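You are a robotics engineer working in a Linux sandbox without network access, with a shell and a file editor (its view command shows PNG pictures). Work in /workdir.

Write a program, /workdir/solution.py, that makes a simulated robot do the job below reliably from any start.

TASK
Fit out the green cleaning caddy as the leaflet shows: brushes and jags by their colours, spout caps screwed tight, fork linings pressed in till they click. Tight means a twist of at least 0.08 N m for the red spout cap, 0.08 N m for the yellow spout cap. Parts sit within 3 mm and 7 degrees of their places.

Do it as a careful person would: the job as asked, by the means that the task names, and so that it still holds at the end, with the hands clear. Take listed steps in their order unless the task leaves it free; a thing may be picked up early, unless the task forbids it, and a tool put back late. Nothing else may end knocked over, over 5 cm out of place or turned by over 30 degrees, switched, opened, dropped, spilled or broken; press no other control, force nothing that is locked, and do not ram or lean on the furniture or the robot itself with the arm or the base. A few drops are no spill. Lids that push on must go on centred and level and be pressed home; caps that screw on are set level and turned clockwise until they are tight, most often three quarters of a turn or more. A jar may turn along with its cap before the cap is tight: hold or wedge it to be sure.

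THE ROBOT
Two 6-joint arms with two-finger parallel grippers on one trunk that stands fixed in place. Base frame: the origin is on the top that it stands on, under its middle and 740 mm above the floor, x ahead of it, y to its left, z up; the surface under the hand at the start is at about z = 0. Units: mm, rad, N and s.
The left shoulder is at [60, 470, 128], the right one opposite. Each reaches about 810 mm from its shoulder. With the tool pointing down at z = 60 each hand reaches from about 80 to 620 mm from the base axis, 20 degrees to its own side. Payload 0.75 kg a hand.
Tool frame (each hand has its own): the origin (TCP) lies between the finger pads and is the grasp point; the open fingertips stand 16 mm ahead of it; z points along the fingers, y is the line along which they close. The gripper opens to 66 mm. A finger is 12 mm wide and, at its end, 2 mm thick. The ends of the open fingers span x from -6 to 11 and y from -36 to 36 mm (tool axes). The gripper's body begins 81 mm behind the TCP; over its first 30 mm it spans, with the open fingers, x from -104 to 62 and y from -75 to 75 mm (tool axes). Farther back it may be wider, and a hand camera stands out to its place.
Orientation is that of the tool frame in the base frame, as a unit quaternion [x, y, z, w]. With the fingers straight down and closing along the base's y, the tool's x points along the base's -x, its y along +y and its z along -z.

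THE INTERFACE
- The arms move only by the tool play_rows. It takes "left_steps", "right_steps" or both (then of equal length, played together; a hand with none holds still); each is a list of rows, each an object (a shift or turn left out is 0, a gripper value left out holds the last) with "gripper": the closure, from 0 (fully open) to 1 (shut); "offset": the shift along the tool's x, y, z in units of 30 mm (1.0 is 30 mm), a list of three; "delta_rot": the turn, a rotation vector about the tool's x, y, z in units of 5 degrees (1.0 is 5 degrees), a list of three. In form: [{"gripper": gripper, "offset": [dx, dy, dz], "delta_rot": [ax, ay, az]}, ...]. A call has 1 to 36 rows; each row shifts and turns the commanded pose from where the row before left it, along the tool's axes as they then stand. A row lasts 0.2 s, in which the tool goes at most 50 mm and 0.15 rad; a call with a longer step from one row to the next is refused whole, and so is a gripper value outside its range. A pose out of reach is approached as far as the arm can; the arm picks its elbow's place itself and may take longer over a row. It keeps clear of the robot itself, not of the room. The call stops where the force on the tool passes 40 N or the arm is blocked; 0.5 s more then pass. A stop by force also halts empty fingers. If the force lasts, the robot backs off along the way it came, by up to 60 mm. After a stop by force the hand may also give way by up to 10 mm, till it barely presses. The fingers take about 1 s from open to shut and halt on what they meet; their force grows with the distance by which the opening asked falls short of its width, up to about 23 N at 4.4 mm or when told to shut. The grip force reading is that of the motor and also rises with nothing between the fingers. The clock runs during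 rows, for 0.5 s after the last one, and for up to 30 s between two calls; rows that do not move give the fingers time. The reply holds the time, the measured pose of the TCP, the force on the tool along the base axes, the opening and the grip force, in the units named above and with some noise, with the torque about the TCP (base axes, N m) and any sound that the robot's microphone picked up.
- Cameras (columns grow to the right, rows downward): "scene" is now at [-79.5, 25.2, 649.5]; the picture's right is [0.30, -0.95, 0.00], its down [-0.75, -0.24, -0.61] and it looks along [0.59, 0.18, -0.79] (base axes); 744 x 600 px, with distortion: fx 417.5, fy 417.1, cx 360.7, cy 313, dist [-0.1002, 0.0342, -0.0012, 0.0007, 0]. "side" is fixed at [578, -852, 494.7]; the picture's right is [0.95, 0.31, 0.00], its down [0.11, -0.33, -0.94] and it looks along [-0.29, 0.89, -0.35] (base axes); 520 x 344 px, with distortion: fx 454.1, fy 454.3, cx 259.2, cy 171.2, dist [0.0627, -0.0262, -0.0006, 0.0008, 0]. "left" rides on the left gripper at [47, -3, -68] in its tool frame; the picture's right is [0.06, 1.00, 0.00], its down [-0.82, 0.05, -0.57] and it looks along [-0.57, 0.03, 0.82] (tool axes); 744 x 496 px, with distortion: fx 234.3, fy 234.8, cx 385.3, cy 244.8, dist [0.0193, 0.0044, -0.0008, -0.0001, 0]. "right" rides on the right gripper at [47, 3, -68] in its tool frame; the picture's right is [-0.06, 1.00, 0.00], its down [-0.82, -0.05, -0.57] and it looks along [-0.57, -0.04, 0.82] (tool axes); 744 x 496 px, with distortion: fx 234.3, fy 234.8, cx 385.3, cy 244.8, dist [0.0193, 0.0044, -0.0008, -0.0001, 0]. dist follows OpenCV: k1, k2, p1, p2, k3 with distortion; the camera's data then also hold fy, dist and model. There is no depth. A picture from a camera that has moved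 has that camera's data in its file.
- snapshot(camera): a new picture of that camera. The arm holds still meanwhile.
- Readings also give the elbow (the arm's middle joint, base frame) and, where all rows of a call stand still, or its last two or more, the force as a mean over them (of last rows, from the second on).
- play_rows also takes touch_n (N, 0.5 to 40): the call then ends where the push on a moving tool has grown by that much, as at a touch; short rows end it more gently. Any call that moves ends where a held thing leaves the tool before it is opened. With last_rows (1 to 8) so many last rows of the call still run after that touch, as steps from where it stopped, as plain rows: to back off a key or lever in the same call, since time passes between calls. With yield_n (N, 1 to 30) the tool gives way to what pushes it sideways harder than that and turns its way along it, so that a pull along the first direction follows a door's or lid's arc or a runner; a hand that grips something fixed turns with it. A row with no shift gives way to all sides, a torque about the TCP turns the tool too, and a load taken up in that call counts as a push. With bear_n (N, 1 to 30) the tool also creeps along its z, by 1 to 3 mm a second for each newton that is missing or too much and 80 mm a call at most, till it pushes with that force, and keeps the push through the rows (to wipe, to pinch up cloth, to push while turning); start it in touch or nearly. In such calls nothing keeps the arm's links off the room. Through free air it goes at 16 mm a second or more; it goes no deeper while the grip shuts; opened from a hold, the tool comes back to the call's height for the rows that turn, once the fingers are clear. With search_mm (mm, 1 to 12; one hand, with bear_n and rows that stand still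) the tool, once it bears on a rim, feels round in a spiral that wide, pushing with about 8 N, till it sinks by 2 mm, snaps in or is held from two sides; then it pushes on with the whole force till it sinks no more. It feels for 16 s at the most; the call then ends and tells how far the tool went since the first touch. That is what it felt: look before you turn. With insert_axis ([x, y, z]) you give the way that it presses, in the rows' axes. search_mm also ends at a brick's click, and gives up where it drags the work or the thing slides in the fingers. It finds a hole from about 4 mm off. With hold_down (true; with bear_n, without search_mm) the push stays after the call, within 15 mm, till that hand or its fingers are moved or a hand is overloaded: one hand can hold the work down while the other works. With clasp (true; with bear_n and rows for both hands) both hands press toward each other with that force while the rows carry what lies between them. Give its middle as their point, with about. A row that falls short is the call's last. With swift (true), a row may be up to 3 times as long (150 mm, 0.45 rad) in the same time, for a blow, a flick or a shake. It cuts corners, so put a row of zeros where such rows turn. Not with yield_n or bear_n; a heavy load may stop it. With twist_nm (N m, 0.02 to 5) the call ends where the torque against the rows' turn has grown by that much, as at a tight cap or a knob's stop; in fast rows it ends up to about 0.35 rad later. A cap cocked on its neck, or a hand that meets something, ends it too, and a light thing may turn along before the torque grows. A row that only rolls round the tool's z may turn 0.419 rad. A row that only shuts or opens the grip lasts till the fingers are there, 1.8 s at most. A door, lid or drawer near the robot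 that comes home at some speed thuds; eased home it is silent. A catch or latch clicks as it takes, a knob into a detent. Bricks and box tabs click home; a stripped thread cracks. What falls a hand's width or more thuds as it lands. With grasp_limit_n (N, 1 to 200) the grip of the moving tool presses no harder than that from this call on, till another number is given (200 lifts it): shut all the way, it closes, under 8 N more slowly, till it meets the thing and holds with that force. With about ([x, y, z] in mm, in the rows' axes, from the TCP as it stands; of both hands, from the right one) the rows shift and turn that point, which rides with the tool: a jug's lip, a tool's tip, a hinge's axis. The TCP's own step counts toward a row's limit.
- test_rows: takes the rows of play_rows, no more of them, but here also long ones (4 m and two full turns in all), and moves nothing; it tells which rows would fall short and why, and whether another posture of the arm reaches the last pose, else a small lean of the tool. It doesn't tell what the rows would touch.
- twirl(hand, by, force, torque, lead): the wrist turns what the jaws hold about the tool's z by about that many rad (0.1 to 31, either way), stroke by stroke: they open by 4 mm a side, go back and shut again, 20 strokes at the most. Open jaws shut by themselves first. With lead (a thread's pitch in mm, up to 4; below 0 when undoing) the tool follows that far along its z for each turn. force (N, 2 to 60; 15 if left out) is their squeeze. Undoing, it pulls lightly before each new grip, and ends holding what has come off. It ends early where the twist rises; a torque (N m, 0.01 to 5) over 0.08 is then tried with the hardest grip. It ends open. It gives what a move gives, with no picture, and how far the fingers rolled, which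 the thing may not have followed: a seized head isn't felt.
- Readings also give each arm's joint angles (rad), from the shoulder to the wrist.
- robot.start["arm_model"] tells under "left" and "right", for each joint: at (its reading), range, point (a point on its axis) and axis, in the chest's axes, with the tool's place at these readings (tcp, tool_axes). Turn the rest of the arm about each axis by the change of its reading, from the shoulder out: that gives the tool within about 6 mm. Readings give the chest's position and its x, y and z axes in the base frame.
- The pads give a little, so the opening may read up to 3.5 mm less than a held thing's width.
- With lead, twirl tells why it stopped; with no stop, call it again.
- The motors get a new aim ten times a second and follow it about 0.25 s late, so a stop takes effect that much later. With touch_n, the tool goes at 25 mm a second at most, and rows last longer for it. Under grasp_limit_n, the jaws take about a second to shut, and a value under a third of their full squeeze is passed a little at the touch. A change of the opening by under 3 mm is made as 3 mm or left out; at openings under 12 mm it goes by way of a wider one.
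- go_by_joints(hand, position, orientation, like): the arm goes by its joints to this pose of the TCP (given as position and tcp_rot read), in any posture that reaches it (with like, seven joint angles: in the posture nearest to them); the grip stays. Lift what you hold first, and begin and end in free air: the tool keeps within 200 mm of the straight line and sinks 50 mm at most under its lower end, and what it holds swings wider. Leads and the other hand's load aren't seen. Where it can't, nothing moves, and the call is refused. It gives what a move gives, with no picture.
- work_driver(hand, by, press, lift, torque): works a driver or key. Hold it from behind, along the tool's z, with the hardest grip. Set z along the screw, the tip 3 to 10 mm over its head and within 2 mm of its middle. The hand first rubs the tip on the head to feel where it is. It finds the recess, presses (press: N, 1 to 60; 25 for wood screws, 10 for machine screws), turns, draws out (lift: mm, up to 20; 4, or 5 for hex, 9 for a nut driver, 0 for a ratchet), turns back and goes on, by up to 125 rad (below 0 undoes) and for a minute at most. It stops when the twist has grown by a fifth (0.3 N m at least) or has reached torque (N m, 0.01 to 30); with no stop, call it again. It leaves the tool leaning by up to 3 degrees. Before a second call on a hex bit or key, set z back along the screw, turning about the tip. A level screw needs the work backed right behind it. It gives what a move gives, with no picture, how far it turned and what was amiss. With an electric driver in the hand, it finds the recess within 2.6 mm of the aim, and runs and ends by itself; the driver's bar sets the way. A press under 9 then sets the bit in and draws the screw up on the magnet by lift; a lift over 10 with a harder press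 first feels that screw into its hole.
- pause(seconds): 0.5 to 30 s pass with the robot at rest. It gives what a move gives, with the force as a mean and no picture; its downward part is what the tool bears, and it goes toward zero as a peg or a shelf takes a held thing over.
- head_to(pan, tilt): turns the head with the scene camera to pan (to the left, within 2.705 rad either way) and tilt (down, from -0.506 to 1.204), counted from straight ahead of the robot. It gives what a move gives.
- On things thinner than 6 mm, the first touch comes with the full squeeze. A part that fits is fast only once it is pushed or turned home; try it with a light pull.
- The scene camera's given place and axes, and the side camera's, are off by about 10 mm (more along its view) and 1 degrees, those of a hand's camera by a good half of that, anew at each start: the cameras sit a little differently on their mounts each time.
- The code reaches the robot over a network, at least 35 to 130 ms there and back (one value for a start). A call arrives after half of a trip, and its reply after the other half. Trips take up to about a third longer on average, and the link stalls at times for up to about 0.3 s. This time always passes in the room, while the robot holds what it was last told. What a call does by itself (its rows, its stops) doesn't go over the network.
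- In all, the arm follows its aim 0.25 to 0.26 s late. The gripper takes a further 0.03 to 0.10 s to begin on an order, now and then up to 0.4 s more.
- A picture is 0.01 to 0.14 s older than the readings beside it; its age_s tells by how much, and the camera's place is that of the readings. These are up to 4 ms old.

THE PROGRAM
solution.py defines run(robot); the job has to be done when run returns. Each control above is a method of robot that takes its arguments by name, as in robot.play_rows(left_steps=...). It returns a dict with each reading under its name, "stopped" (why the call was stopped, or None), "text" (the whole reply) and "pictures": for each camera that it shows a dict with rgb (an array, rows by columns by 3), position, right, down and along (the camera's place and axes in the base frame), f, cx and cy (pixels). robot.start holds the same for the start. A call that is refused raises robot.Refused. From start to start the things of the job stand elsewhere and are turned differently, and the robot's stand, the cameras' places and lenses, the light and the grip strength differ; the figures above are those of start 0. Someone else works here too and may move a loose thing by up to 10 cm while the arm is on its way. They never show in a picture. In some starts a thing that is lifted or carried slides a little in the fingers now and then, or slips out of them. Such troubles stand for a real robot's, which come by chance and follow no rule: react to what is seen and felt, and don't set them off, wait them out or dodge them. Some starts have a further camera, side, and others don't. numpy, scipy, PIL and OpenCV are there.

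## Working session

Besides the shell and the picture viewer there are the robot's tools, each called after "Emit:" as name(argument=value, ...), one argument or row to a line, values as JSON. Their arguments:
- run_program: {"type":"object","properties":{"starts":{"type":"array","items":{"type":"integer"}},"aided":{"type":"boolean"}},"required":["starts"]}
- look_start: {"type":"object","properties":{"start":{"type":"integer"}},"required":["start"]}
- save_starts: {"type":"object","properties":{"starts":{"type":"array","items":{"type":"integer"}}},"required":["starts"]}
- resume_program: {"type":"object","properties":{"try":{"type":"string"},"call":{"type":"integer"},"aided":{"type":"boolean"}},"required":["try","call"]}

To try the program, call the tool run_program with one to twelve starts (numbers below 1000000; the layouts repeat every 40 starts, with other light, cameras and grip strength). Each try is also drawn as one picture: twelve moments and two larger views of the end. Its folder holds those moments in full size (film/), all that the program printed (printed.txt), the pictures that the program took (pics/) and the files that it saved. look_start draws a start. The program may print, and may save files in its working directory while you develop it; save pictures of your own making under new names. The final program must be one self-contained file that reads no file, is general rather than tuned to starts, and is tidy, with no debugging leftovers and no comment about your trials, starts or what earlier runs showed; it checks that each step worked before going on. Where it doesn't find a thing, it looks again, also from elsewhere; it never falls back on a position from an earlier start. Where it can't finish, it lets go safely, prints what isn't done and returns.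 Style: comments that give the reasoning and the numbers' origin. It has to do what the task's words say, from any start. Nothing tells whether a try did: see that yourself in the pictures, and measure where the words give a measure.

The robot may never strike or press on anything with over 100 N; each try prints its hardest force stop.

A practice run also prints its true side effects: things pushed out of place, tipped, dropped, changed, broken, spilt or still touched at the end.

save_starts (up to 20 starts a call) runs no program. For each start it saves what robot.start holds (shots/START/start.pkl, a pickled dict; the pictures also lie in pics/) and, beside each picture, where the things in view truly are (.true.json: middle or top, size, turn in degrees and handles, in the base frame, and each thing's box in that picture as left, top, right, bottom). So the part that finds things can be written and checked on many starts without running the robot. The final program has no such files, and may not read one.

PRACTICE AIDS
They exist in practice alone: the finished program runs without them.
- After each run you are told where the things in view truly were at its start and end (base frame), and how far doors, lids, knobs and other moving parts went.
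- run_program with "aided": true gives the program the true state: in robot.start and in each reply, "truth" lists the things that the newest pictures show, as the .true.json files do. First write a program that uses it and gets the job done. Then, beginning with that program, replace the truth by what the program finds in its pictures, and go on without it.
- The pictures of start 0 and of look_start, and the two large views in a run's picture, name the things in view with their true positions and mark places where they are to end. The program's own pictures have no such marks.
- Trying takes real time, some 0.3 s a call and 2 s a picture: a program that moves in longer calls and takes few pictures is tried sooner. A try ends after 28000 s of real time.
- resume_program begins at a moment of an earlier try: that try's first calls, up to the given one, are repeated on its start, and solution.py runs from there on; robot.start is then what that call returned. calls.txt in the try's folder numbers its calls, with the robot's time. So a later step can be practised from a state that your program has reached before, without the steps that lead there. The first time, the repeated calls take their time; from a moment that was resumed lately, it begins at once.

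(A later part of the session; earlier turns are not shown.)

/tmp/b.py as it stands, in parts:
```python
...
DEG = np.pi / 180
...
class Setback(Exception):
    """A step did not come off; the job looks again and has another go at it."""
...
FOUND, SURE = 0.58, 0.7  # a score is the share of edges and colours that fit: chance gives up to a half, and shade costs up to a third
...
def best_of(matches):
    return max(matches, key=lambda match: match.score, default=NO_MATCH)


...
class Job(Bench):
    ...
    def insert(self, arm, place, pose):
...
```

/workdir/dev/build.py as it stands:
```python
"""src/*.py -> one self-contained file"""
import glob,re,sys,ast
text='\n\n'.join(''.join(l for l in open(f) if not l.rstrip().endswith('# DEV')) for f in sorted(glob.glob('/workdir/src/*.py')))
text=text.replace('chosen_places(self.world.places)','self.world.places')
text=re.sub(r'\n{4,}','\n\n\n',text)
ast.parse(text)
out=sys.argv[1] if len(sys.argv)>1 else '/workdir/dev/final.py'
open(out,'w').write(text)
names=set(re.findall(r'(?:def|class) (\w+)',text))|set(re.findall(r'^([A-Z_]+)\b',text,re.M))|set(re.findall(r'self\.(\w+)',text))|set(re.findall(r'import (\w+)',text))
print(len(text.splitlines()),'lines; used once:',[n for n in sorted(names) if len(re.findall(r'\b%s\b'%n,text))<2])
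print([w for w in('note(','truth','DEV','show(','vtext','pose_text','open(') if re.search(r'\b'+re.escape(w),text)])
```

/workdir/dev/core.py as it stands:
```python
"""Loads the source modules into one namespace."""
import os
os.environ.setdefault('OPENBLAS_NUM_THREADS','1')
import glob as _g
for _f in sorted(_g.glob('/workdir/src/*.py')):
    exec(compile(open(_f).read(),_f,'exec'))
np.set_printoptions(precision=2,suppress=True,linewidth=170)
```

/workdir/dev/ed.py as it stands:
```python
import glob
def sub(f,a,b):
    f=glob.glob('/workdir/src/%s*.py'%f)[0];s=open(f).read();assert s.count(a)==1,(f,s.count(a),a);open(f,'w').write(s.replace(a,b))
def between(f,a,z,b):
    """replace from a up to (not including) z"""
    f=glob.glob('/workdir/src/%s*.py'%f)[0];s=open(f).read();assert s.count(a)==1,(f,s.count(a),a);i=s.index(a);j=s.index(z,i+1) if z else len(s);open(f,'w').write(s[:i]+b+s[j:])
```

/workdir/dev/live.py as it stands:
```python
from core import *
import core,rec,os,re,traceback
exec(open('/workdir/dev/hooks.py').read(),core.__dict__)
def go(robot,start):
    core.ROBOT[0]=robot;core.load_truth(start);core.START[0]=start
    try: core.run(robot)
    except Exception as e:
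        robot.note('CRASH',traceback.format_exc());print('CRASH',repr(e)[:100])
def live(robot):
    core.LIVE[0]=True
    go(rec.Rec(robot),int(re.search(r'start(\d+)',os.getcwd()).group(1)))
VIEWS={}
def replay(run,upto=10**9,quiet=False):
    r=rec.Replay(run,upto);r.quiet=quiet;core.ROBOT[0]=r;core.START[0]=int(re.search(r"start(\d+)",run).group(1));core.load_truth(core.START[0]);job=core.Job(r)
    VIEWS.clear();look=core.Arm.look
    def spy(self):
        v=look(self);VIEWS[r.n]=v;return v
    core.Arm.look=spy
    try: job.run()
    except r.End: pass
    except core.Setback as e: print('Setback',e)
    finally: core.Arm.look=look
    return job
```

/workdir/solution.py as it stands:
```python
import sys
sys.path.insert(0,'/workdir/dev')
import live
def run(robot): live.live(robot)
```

```bash
cd /workdir/dev; cat > /tmp/e.py <<'EOF'
from ed import sub
sub('50', '''        reply = getattr(self.robot, control)(**arguments)
''', '''        try:
            reply = getattr(self.robot, control)(**arguments)
        except self.robot.Refused as refusal:
            raise Setback(f"the robot refused a move ({refusal})") from refusal
''')
sub('90', "except (Setback, self.robot.Refused) as setback:", "except Setback as setback:")
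sub('90', "contextlib.suppress(Setback, self.robot.Refused)", "contextlib.suppress(Setback)")
EOF
PYTHONPATH=. python3 /tmp/e.py; python3 build.py /tmp/b.py; awk '{ if (length($0)>140) print NR": "$0 }' /tmp/b.py; grep -n "self.robot" /tmp/b.py | cut -c1-150; sed -n 325,420p /tmp/b.py; sed -n 565,700p /tmp/b.py
```

```text
2563 lines; used once: ['numpy']
[]
2108:         in_picture = ((np.abs(seen[..., 0]) < 1.4 * seen[..., 2]) & (np.abs(seen[..., 1] + 0.3 * seen[..., 2]) < 0.65 * seen[..., 2])).mean(1)
2350:             if match.score > max(FOUND - 0.05, best_of(matches).score - 0.12) and np.linalg.norm(off[:3]) < 6 and np.linalg.norm(off[3:5]) < 6 * DEG:
1034:        self.robot, self.hand = robot, hand
1090:            reply = getattr(self.robot, control)(**arguments)
1091:        except self.robot.Refused as refusal:
1118:            verdict = self.robot.test_rows(**{self.hand + "_steps": batch})["text"] if len(batch) > 4 else ""
1216:        view = View(self.robot.snapshot(camera=self.hand)["pictures"][self.hand])
2018:        self.robot = robot
2076:        caddy = find_caddy(self.robot.start["pictures"]["scene"])
2079:                self.robot.head_to(pan=pan, tilt=0.95)
2080:                caddy = find_caddy(self.robot.snapshot(camera="scene")["pictures"]["scene"])

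HANDS = ("left", "right")
SHOULDER = {"left": np.array([60.0, 470.0, 128.0]), "right": np.array([60.0, -470.0, 128.0])}
JOINT_SIGNS = {"left": np.array([-1, 1, 1, -1, 1, -1]), "right": np.ones(6)}
# test_rows holds a waist back at 1.34 rad toward the middle and 1.08 rad outward, to keep the arm off the trunk.
JOINT_RANGE = {hand: np.array([waist, (-1.815, 1.222), (0.035, 3.107), (-3.054, 3.054), (-1.833, 2.199), (-3.054, 3.054)])
               for hand, waist in (("left", (-1.34, 1.08)), ("right", (-1.08, 1.34)))}
UPPER_ARM, FOREARM, HAND = np.array([59.55, 0.0, 300.0]), 300.0, 199.8
JOINT_STIFFNESS = np.array([90, 240, 240, 95, 100, 10])  # N m per rad, from the force readings while pressing
DOWN = rot_y(np.pi)  # the tool's orientation with the fingers straight down


def spins(axis, angles):
    """Rotation matrices about a coordinate axis (1 for y, 2 for z) for an array of angles."""
    R = np.zeros(np.shape(angles) + (3, 3))
    i, j = (axis + 1) % 3, (axis + 2) % 3
    R[..., axis, axis] = 1
    R[..., i, i] = R[..., j, j] = np.cos(angles)
    R[..., j, i] = np.sin(angles)
    R[..., i, j] = -R[..., j, i]
    return R


def chain(hand, q):
    """Elbow, wrist and the tool's pose for joint angles q (any number of them at once)."""
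    q = np.moveaxis(np.asarray(q, float), -1, 0)
    R = spins(2, q[0]) @ spins(1, q[1])
    elbow = SHOULDER[hand] + R @ UPPER_ARM
    R = R @ spins(1, q[2])
    wrist = elbow + FOREARM * R[..., 2]
    tool = np.zeros(q.shape[1:] + (4, 4))
    tool[..., :3, :3] = R @ spins(2, q[3]) @ spins(1, q[4]) @ spins(2, q[5])
    tool[..., :3, 3] = wrist + HAND * tool[..., :3, 2]
    tool[..., 3, 3] = 1
    return elbow, wrist, tool


def forward(hand, q):
    return chain(hand, q)[2]


def inverse(hand, tool):
    """Joint angles for tool poses, elbow up and wrist bent as at the start; NaN out of reach."""
    wrist = tool[..., :3, 3] - HAND * tool[..., :3, 2] - SHOULDER[hand]
    out, up = np.hypot(wrist[..., 0], wrist[..., 1]), wrist[..., 2]
    upper, kink = np.linalg.norm(UPPER_ARM), np.arctan2(UPPER_ARM[0], UPPER_ARM[2])
    with np.errstate(invalid="ignore"):
        bend = np.arccos((out ** 2 + up ** 2 - upper ** 2 - FOREARM ** 2) / (2 * upper * FOREARM))
    waist = np.arctan2(wrist[..., 1], wrist[..., 0])
    shoulder = np.arctan2(out, up) - np.arctan2(FOREARM * np.sin(bend), upper + FOREARM * np.cos(bend)) - kink
    M = np.swapaxes(spins(2, waist) @ spins(1, shoulder + bend + kink), -1, -2) @ tool[..., :3, :3]
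    return np.stack([waist, shoulder, bend + kink, np.arctan2(M[..., 1, 2], M[..., 0, 2]),
                     np.arccos(np.clip(M[..., 2, 2], -1, 1)), np.arctan2(M[..., 2, 1], -M[..., 2, 0])], -1)


def in_range(hand, q, margin):
    with np.errstate(invalid="ignore"):
        return ((q > JOINT_RANGE[hand][:, 0] + margin) & (q < JOINT_RANGE[hand][:, 1] - margin)).all(-1)


def jacobian(hand, q):
    """Shift and turn of the tool per rad of each joint."""
    tools = forward(hand, q + np.vstack([np.zeros(6), np.eye(6) * 1e-5]))
    return np.array([difference(T, tools[0]) for T in tools[1:]]).T / 1e-5


def lead(q, heading):
    """How far the motors' aim must lie ahead for the joints to come to rest at q.

    The shoulder and elbow sag with the lever of the weight beyond them, and every joint stops
    short by its friction when it comes from one side (heading, -1 to 1). The numbers are fitted
    to the readings after free moves; what is left scatters by 2 to 3 mrad.
    """
    elbow, wrist, tool = chain("left", np.r_[0.0, q[1:]])
    weight = 0.25 * elbow[0] + 0.5 * wrist[0] + 0.25 * tool[0, 3]
    on_shoulder, on_elbow = (weight - SHOULDER["left"][0]) / 1000, (weight - elbow[0]) / 1000
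    sag = np.array([0, 35 * on_shoulder, 25 * on_elbow, 0, 0, 0])
    friction = np.array([2.5, 2 + 28 * abs(on_shoulder), 7, 2.7, 3.3, 2.5])
    return (friction * heading - sag) / 1000


# ======================================================================================
# Pictures, and fitting a solid's edges to them
# ======================================================================================

# Each surface's colour against that of the mat: log(red / green), log(green / blue) and
# log(brightness), as the mean and the scatter measured under many lights. "pale" is the mat,
# white plastic, paper and steel alike.
PALETTE = {
    "pale": ((0, 0, -0.1), (0.04, 0.05, 0.5)), "wood": ((0.16, 0.22, -0.2), (0.03, 0.05, 0.3)),
    "green": ((-0.24, 0.09, -0.65), (0.07, 0.05, 0.35)), "black": ((0.04, 0, -1.25), (0.07, 0.08, 0.25)),
    "red": ((0.78, 0.04, -0.5), (0.16, 0.1, 0.35)), "yellow": ((0.14, 0.85, -0.15), (0.06, 0.25, 0.35)),
    "blue": ((-0.28, -0.52, -0.4), (0.15, 0.16, 0.35)), "orange": ((0.57, 0.34, -0.6), (0.07, 0.07, 0.3)),
    "brown": ((0.39, 0.26, -0.7), (0.08, 0.1, 0.3)), "brass": ((0.19, 0.56, -0.45), (0.05, 0.15, 0.3)),
    "copper": ((0.31, 0.2, -0.7), (0.06, 0.08, 0.3)), "walnut": ((0.25, 0.22, -0.8), (0.04, 0.06, 0.2)),
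}

    def scan(self, reach):
        """Contrast across each sample, pixel by pixel out to reach, relative to the brightness."""
        self.offsets = np.arange(-reach, reach + 1.0)
        line = self.uv[:, None] + self.across[:, None] * np.arange(-reach - 1, reach + 2.0)[:, None]
        colours = np.mean([self.view.sample(line + s * self.along[:, None]) for s in (-1.5, -0.5, 0.5, 1.5)], 0)
        self.slope = np.linalg.norm(colours[:, 2:] - colours[:, :-2], axis=2)
        self.contrast = self.slope / (colours[:, 1:-1].mean(2) + 40)

    def peaks(self):
        """The edges along each scan: their offsets to a fraction of a pixel, and their weights."""
        left, middle, right = self.slope[:, :-2], self.slope[:, 1:-1], self.slope[:, 2:]
        is_peak = (middle > left) & (middle >= right)
        fraction = (right - left) / np.maximum(2 * (2 * middle - left - right), 1e-6)
        return self.offsets[1:-1] + np.where(is_peak, fraction, 0), is_peak * edge_weight(self.contrast[:, 1:-1])

    def best_shift(self, reach):
        """The shift in the picture that puts most samples on an edge."""
        self.scan(int(reach * 1.42) + 1)
        grid = np.array(list(itertools.product(range(-reach, reach + 1), repeat=2)))
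        columns = np.round(grid @ self.across.T - self.offsets[0]).astype(int)
        support = edge_weight(self.contrast)[np.arange(len(self.uv)), columns].mean(1)
        return grid[np.argmax(support * (1 - 0.1 * (grid ** 2).sum(1) / reach ** 2))]

    def misses(self, pose):
        """How far each sample lies across its scan when the solid has this pose."""
        return ((self.view.project(apply(pose, self.points)) - self.uv) * self.across).sum(1)


class Patches:
    """Points of a solid's surface that a view should show, with their colours and weights."""

    def __init__(self, view, solid, pose, others=(), stride=1, slip=0):
        points, normals, colours = (values[::stride] for values in solid.skin)
        eye = apply(inv(pose), view.eye)
        facing = (unit(eye - points) * normals).sum(1)
        shown = np.flatnonzero(facing > 0.2)
        shown = shown[~solid.hides(eye, points[shown], -0.3)]
        clear = view.shows(apply(pose, points[shown]), others)
        self.share = clear.mean() if len(clear) else 0.0  # of what it turns toward the camera
        shown = shown[clear]
        self.uv, self.colours = view.project(apply(pose, points[shown])) + slip, colours[shown]
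        # A small patch of its own colour, a collar or a stripe, says more than its area.
        self.weights = facing[shown] / np.sqrt(np.bincount(self.colours, facing[shown])[self.colours])
        self.weights /= max(self.weights.sum(), 1e-9)
        self.suits = view.in_colour(self.uv, self.colours)
        self.support = self.suits @ self.weights


def edge_weight(contrast):
    """Grain reaches a contrast of about 0.04; from 0.3 on an edge is beyond doubt."""
    return np.sqrt(np.clip((contrast - 0.04) / 0.26, 0, 1))


class Fit:
    """The pose place(x) of a solid that best explains the edges in some views.

    `spread` is the expected size of each parameter, and `search` is how many pixels the first
    guess may be off. The first view counts as exact; each other one may be off by a pixel or two,
    the less the more alike the arm's postures were.
    The solid may also look a little stouter or slimmer than it is drawn here. One edge sample
    scatters by 0.3 px, but neighbours err together, so `noise` is more where the guess is good.
    """

    SIZE_SLACK = 0.2  # mm

    def __init__(self, views, solid, place, spread, others=(), search=0, reaches=(6, 4, 3), limit=400, noise=0.5):
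        self.place, self.free, self.noise = place, len(spread), noise
        slacks = [min(2, 0.5 + 4 * np.abs(view.q - views[0].q).max()) if view.arm is views[0].arm else 2 for view in views[1:]]
        self.spread = np.r_[spread, self.SIZE_SLACK, np.repeat(slacks, 2)]
        self.x = np.zeros(len(self.spread))
        self.information = np.zeros((len(self.x), len(self.x)))
        for reach in ([0] if search else []) + list(reaches):
            outlines = [Outline(view, solid, self.pose, others, limit) for view in views]
            self.outlines = {k: outline for k, outline in enumerate(outlines) if len(outline.uv) >= 6}
            if not self.outlines:
                self.support, self.count = 0.0, 0
                break
            if reach == 0:
                wanted = np.concatenate([o.across @ o.best_shift(search) for o in self.outlines.values()])
                self._solve(wanted[:, None], np.ones((len(wanted), 1)), [np.inf] * 2, 0.05)
                continue
            for outline in self.outlines.values():
                outline.scan(reach + 1)
            offsets, weights = map(np.vstack, zip(*(outline.peaks() for outline in self.outlines.values())))
            self._solve(offsets, weights, np.geomspace(reach * 0.7, max(0.6, reach * 0.2), 4), 1.0)

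    @property
    def pose(self):
        return self.place(self.x[:self.free])

    @property
    def covariance(self):
        return np.linalg.inv(self.information + np.diag(self.spread ** -2.0))[:self.free, :self.free]

    @property
    def slips(self):
        return np.r_[0, 0, self.x[self.free + 1:]].reshape(-1, 2)

    def _misses(self, x):
        pose, swell, slips = self.place(x[:self.free]), x[self.free], np.r_[0, 0, x[self.free + 1:]].reshape(-1, 2)
        return np.concatenate([outline.misses(pose) + outline.swelling * swell + outline.across @ slips[k]
                               for k, outline in self.outlines.items()])

    def _solve(self, offsets, weights, scales, trust):
        """Gauss-Newton steps; each sample follows the likeliest edge within a shrinking scale."""
        now = self._misses(self.x)
        slopes = np.array([(self._misses(self.x + d) - now) / d.sum() for d in np.diag(self.spread * 0.01)]).T
        rows, prior = np.arange(len(now)), np.diag(self.spread ** -2.0)
        for scale in scales:
            likely = weights * np.exp(-0.5 * ((offsets - now[:, None]) / scale) ** 2)
            choice = likely.argmax(1)
            weight = likely[rows, choice] * trust / self.noise ** 2
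            self.information = slopes.T @ (slopes * weight[:, None])
            pull = slopes.T @ (weight * (offsets[rows, choice] - now)) - prior @ self.x
            change = np.linalg.solve(self.information + prior, pull)
            self.x, now = self.x + change, now + slopes @ change
        self.hits = (weights * (np.abs(offsets - now[:, None]) < 1.0)).max(1)
        self.support, self.count = self.hits.mean(), len(now)


def fit_freely(views, solid, pose, spread, others=(), about=(0, 0, 0), **options):
    """Fits shifts along and turns about the base axes; the turns go round the solid's point `about`."""
    pivot, back = pose @ shift(*about), inv(shift(*about))
    return Fit(views, solid, lambda x: nudged(pivot, x) @ back, spread, others, **options)


# ======================================================================================
# The gripper's shape, measured in the hand cameras' pictures (tool frame)
# ======================================================================================

FULL_OPENING = 66.0


class Setback(Exception):
    """A step did not come off; the job looks again and has another go at it."""
```

```bash
cd /workdir/dev; cat > /tmp/e.py <<'EOF'
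from ed import sub
sub('40', '''class Setback(Exception):
    """A step did not come off; the job looks again and has another go at it."""


''', '')
sub('50', '''# ======================================================================================


STANDOFF = 45.0  # the fingers come at a part, and leave it, along their own axis from this far

''', '''# ======================================================================================

STANDOFF = 45.0  # the fingers come at a part, and leave it, along their own axis from this far


class Setback(Exception):
    """A step did not come off; the job looks again and has another go at it."""

''')
sub('80', '''        in_picture = ((np.abs(seen[..., 0]) < 1.4 * seen[..., 2]) & (np.abs(seen[..., 1] + 0.3 * seen[..., 2]) < 0.65 * seen[..., 2])).mean(1)
''', '''        right, down, ahead = np.moveaxis(seen[..., :3], -1, 0)
        in_picture = ((np.abs(right) < 1.4 * ahead) & (np.abs(down + 0.3 * ahead) < 0.65 * ahead)).mean(1)  # clear of the fingers
''')
sub('90', '''            if match.score > max(FOUND - 0.05, best_of(matches).score - 0.12) and np.linalg.norm(off[:3]) < 6 and np.linalg.norm(off[3:5]) < 6 * DEG:
''', '''            in_place = np.linalg.norm(off[:3]) < 6 and np.linalg.norm(off[3:5]) < 6 * DEG
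            if in_place and match.score > max(FOUND - 0.05, best_of(matches).score - 0.12):
''')
EOF
PYTHONPATH=. python3 /tmp/e.py; python3 build.py /tmp/b.py; cat > /tmp/rp.py <<'EOF'
import sys,time
sys.path.insert(0,'/workdir/dev')
import live
t=time.time()
job=live.replay('032_start166',upto=175,quiet=False)
print(time.time()-t)
EOF
timeout 500 python3 /tmp/rp.py 2>&1 | tail -25 | cut -c1-160
```

```text
2564 lines; used once: ['numpy']
[]
 146  172.6    20   inspect 0.72 [0.2 -0.6 -0.1 | -0.2 0.3 -2.0] (352.3,234.5,56.9 t0.4 a33 y-2.2) err 0.3,-0.5,-0.1 t0
 146  172.6    20 ===== patch tin
 146  172.6    22 pick patch tin left 2.3 (196.0,-85.1,44.5 t14.5 a-126 y-127.3) (0, 0, 24) 66.0 skew0
 150  181.9    22   trim 0.00 0 [0. 0. 0.] [0. 0. 0.] 0.00
 150  181.9    22   confirm patch tin 0.94 (196.1,-84.7,25.6 t1.8 a-132 y-7.4) lean err -0.9,-1.7,-1.4 t0
 150  181.9    22   together 3 0.92 (196.6,-84.3,26.5 t1.8 a-152 y-7.1) lean err -0.4,-1.3,-0.5 t0
 150  181.9    22 pick patch tin left 1.3 (196.1,-85.0,46.0 t13.4 a-124 y-127.3) (0, 0, 24) 66.0 skew0
 155  188.0    22   at part [-0.1 1.2 -0.4 | -0.1 0.0 0.1]
 156  188.0    22   trim 0.00 0 [0. 0. 0.] [0. 0. 0.] 0.00
 156  188.0    22   confirm patch tin 0.84 (196.1,-84.6,26.3 t1.6 a-136 y-8.9) lean err -0.9,-1.6,-0.7 t0
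 156  188.0    22   together 3 0.92 (196.1,-84.6,26.3 t1.5 a-134 y-8.6) lean err -0.9,-1.6,-0.7 t0
 156  188.0    22   shifted [-0.5 -0.0 0.4 | 0.5 -0.1 -0.1]
 159  191.8    22   shut 48.6 of 50.2 [-0.4 2.1 3.7 | 0.8 0.1 -0.1]
 161  193.5    22 carry True (274.9,161.6,28.0 t0.0 a0 y-165.2) (275.0,161.6,66.1 t14.9 a-165 y-165.2)
 164  197.2    23   trim 0.95 266 [-0.62 -0.65 -0.27] [ 0.09 -0.02 -0.06] -0.02
 164  197.2    23   grip 0.91 0.90 [0.3 0.1 -1.3 | 0.7 -0.8 -0.3] [0.4 0.2 -1.5 | 0.7 -0.8 -0.7]
 168  201.7    23     feel r0.0 level 14.1 [-1.   -0.79 14.04] [ 0.7 -0.2  1. ]
 169  202.6    23     feel r0.0 level 11.4 [ 0.02 -0.31 10.94] [-0.1 -0.1  0. ]
 170  203.6    23     feel r0.0 level 7.9 [ 0.83 -0.49  7.78] [0.3 1.4 1.7]
 171  204.6    23     feel r0.0 level 5.9 [ 0.67 -0.46  6.99] [-1.2  0.6  1.8]
 172  206.0    23     feel r1.0 level 4.9 [-0.53 -0.42  4.15] [ 0.7  1.6 -0.1]
 173  207.0    23     feel r0.0 level 1.4 [-0.33 -0.46  1.13] [0.  1.  1.6]
 174  207.9    23     feel r0.0 level -0.8 [-0.18 -0.44 -0.75] [-0.6  1.   1.5]
 175  208.9    23     feel r0.0 level -3.0 [-0.09 -0.63 -1.03] [-2.1  3.  11. ]
22.733630895614624
```

```bash
cd /workdir/dev; python3 build.py /workdir/solution.py; cp /workdir/solution.py final_033.py; rm -rf src_033; cp -r ../src src_033; ls ../runs | sed 's/.*start//' | sort -n | uniq | tr '\n' ' '; cd /tmp && python3 -c "
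import runpy; m=runpy.run_path('/workdir/solution.py'); print(m['run'])"; df -h /workdir | tail -1
```

```text
2564 lines; used once: ['numpy']
[]
0 1 2 3 4 5 6 7 8 9 12 13 15 16 17 20 22 23 27 30 31 32 37 38 39 40 41 42 44 45 48 49 50 51 52 53 54 55 56 57 58 59 60 61 62 63 64 65 66 67 68 69 70 71 72 74 77 79 80 81 82 83 84 85 86 87 89 93 95 100 105 106 107 110 111 112 113 115 116 117 118 120 121 122 123 124 125 126 127 128 129 130 131 132 133 134 135 136 137 138 139 140 141 142 143 144 145 146 147 148 149 150 151 152 153 154 155 156 157 158 159 160 161 162 163 164 165 166 167 <function run at 0x7fb1bc0bd260>
/dev/vda        252G   22G   60G  27% /
```

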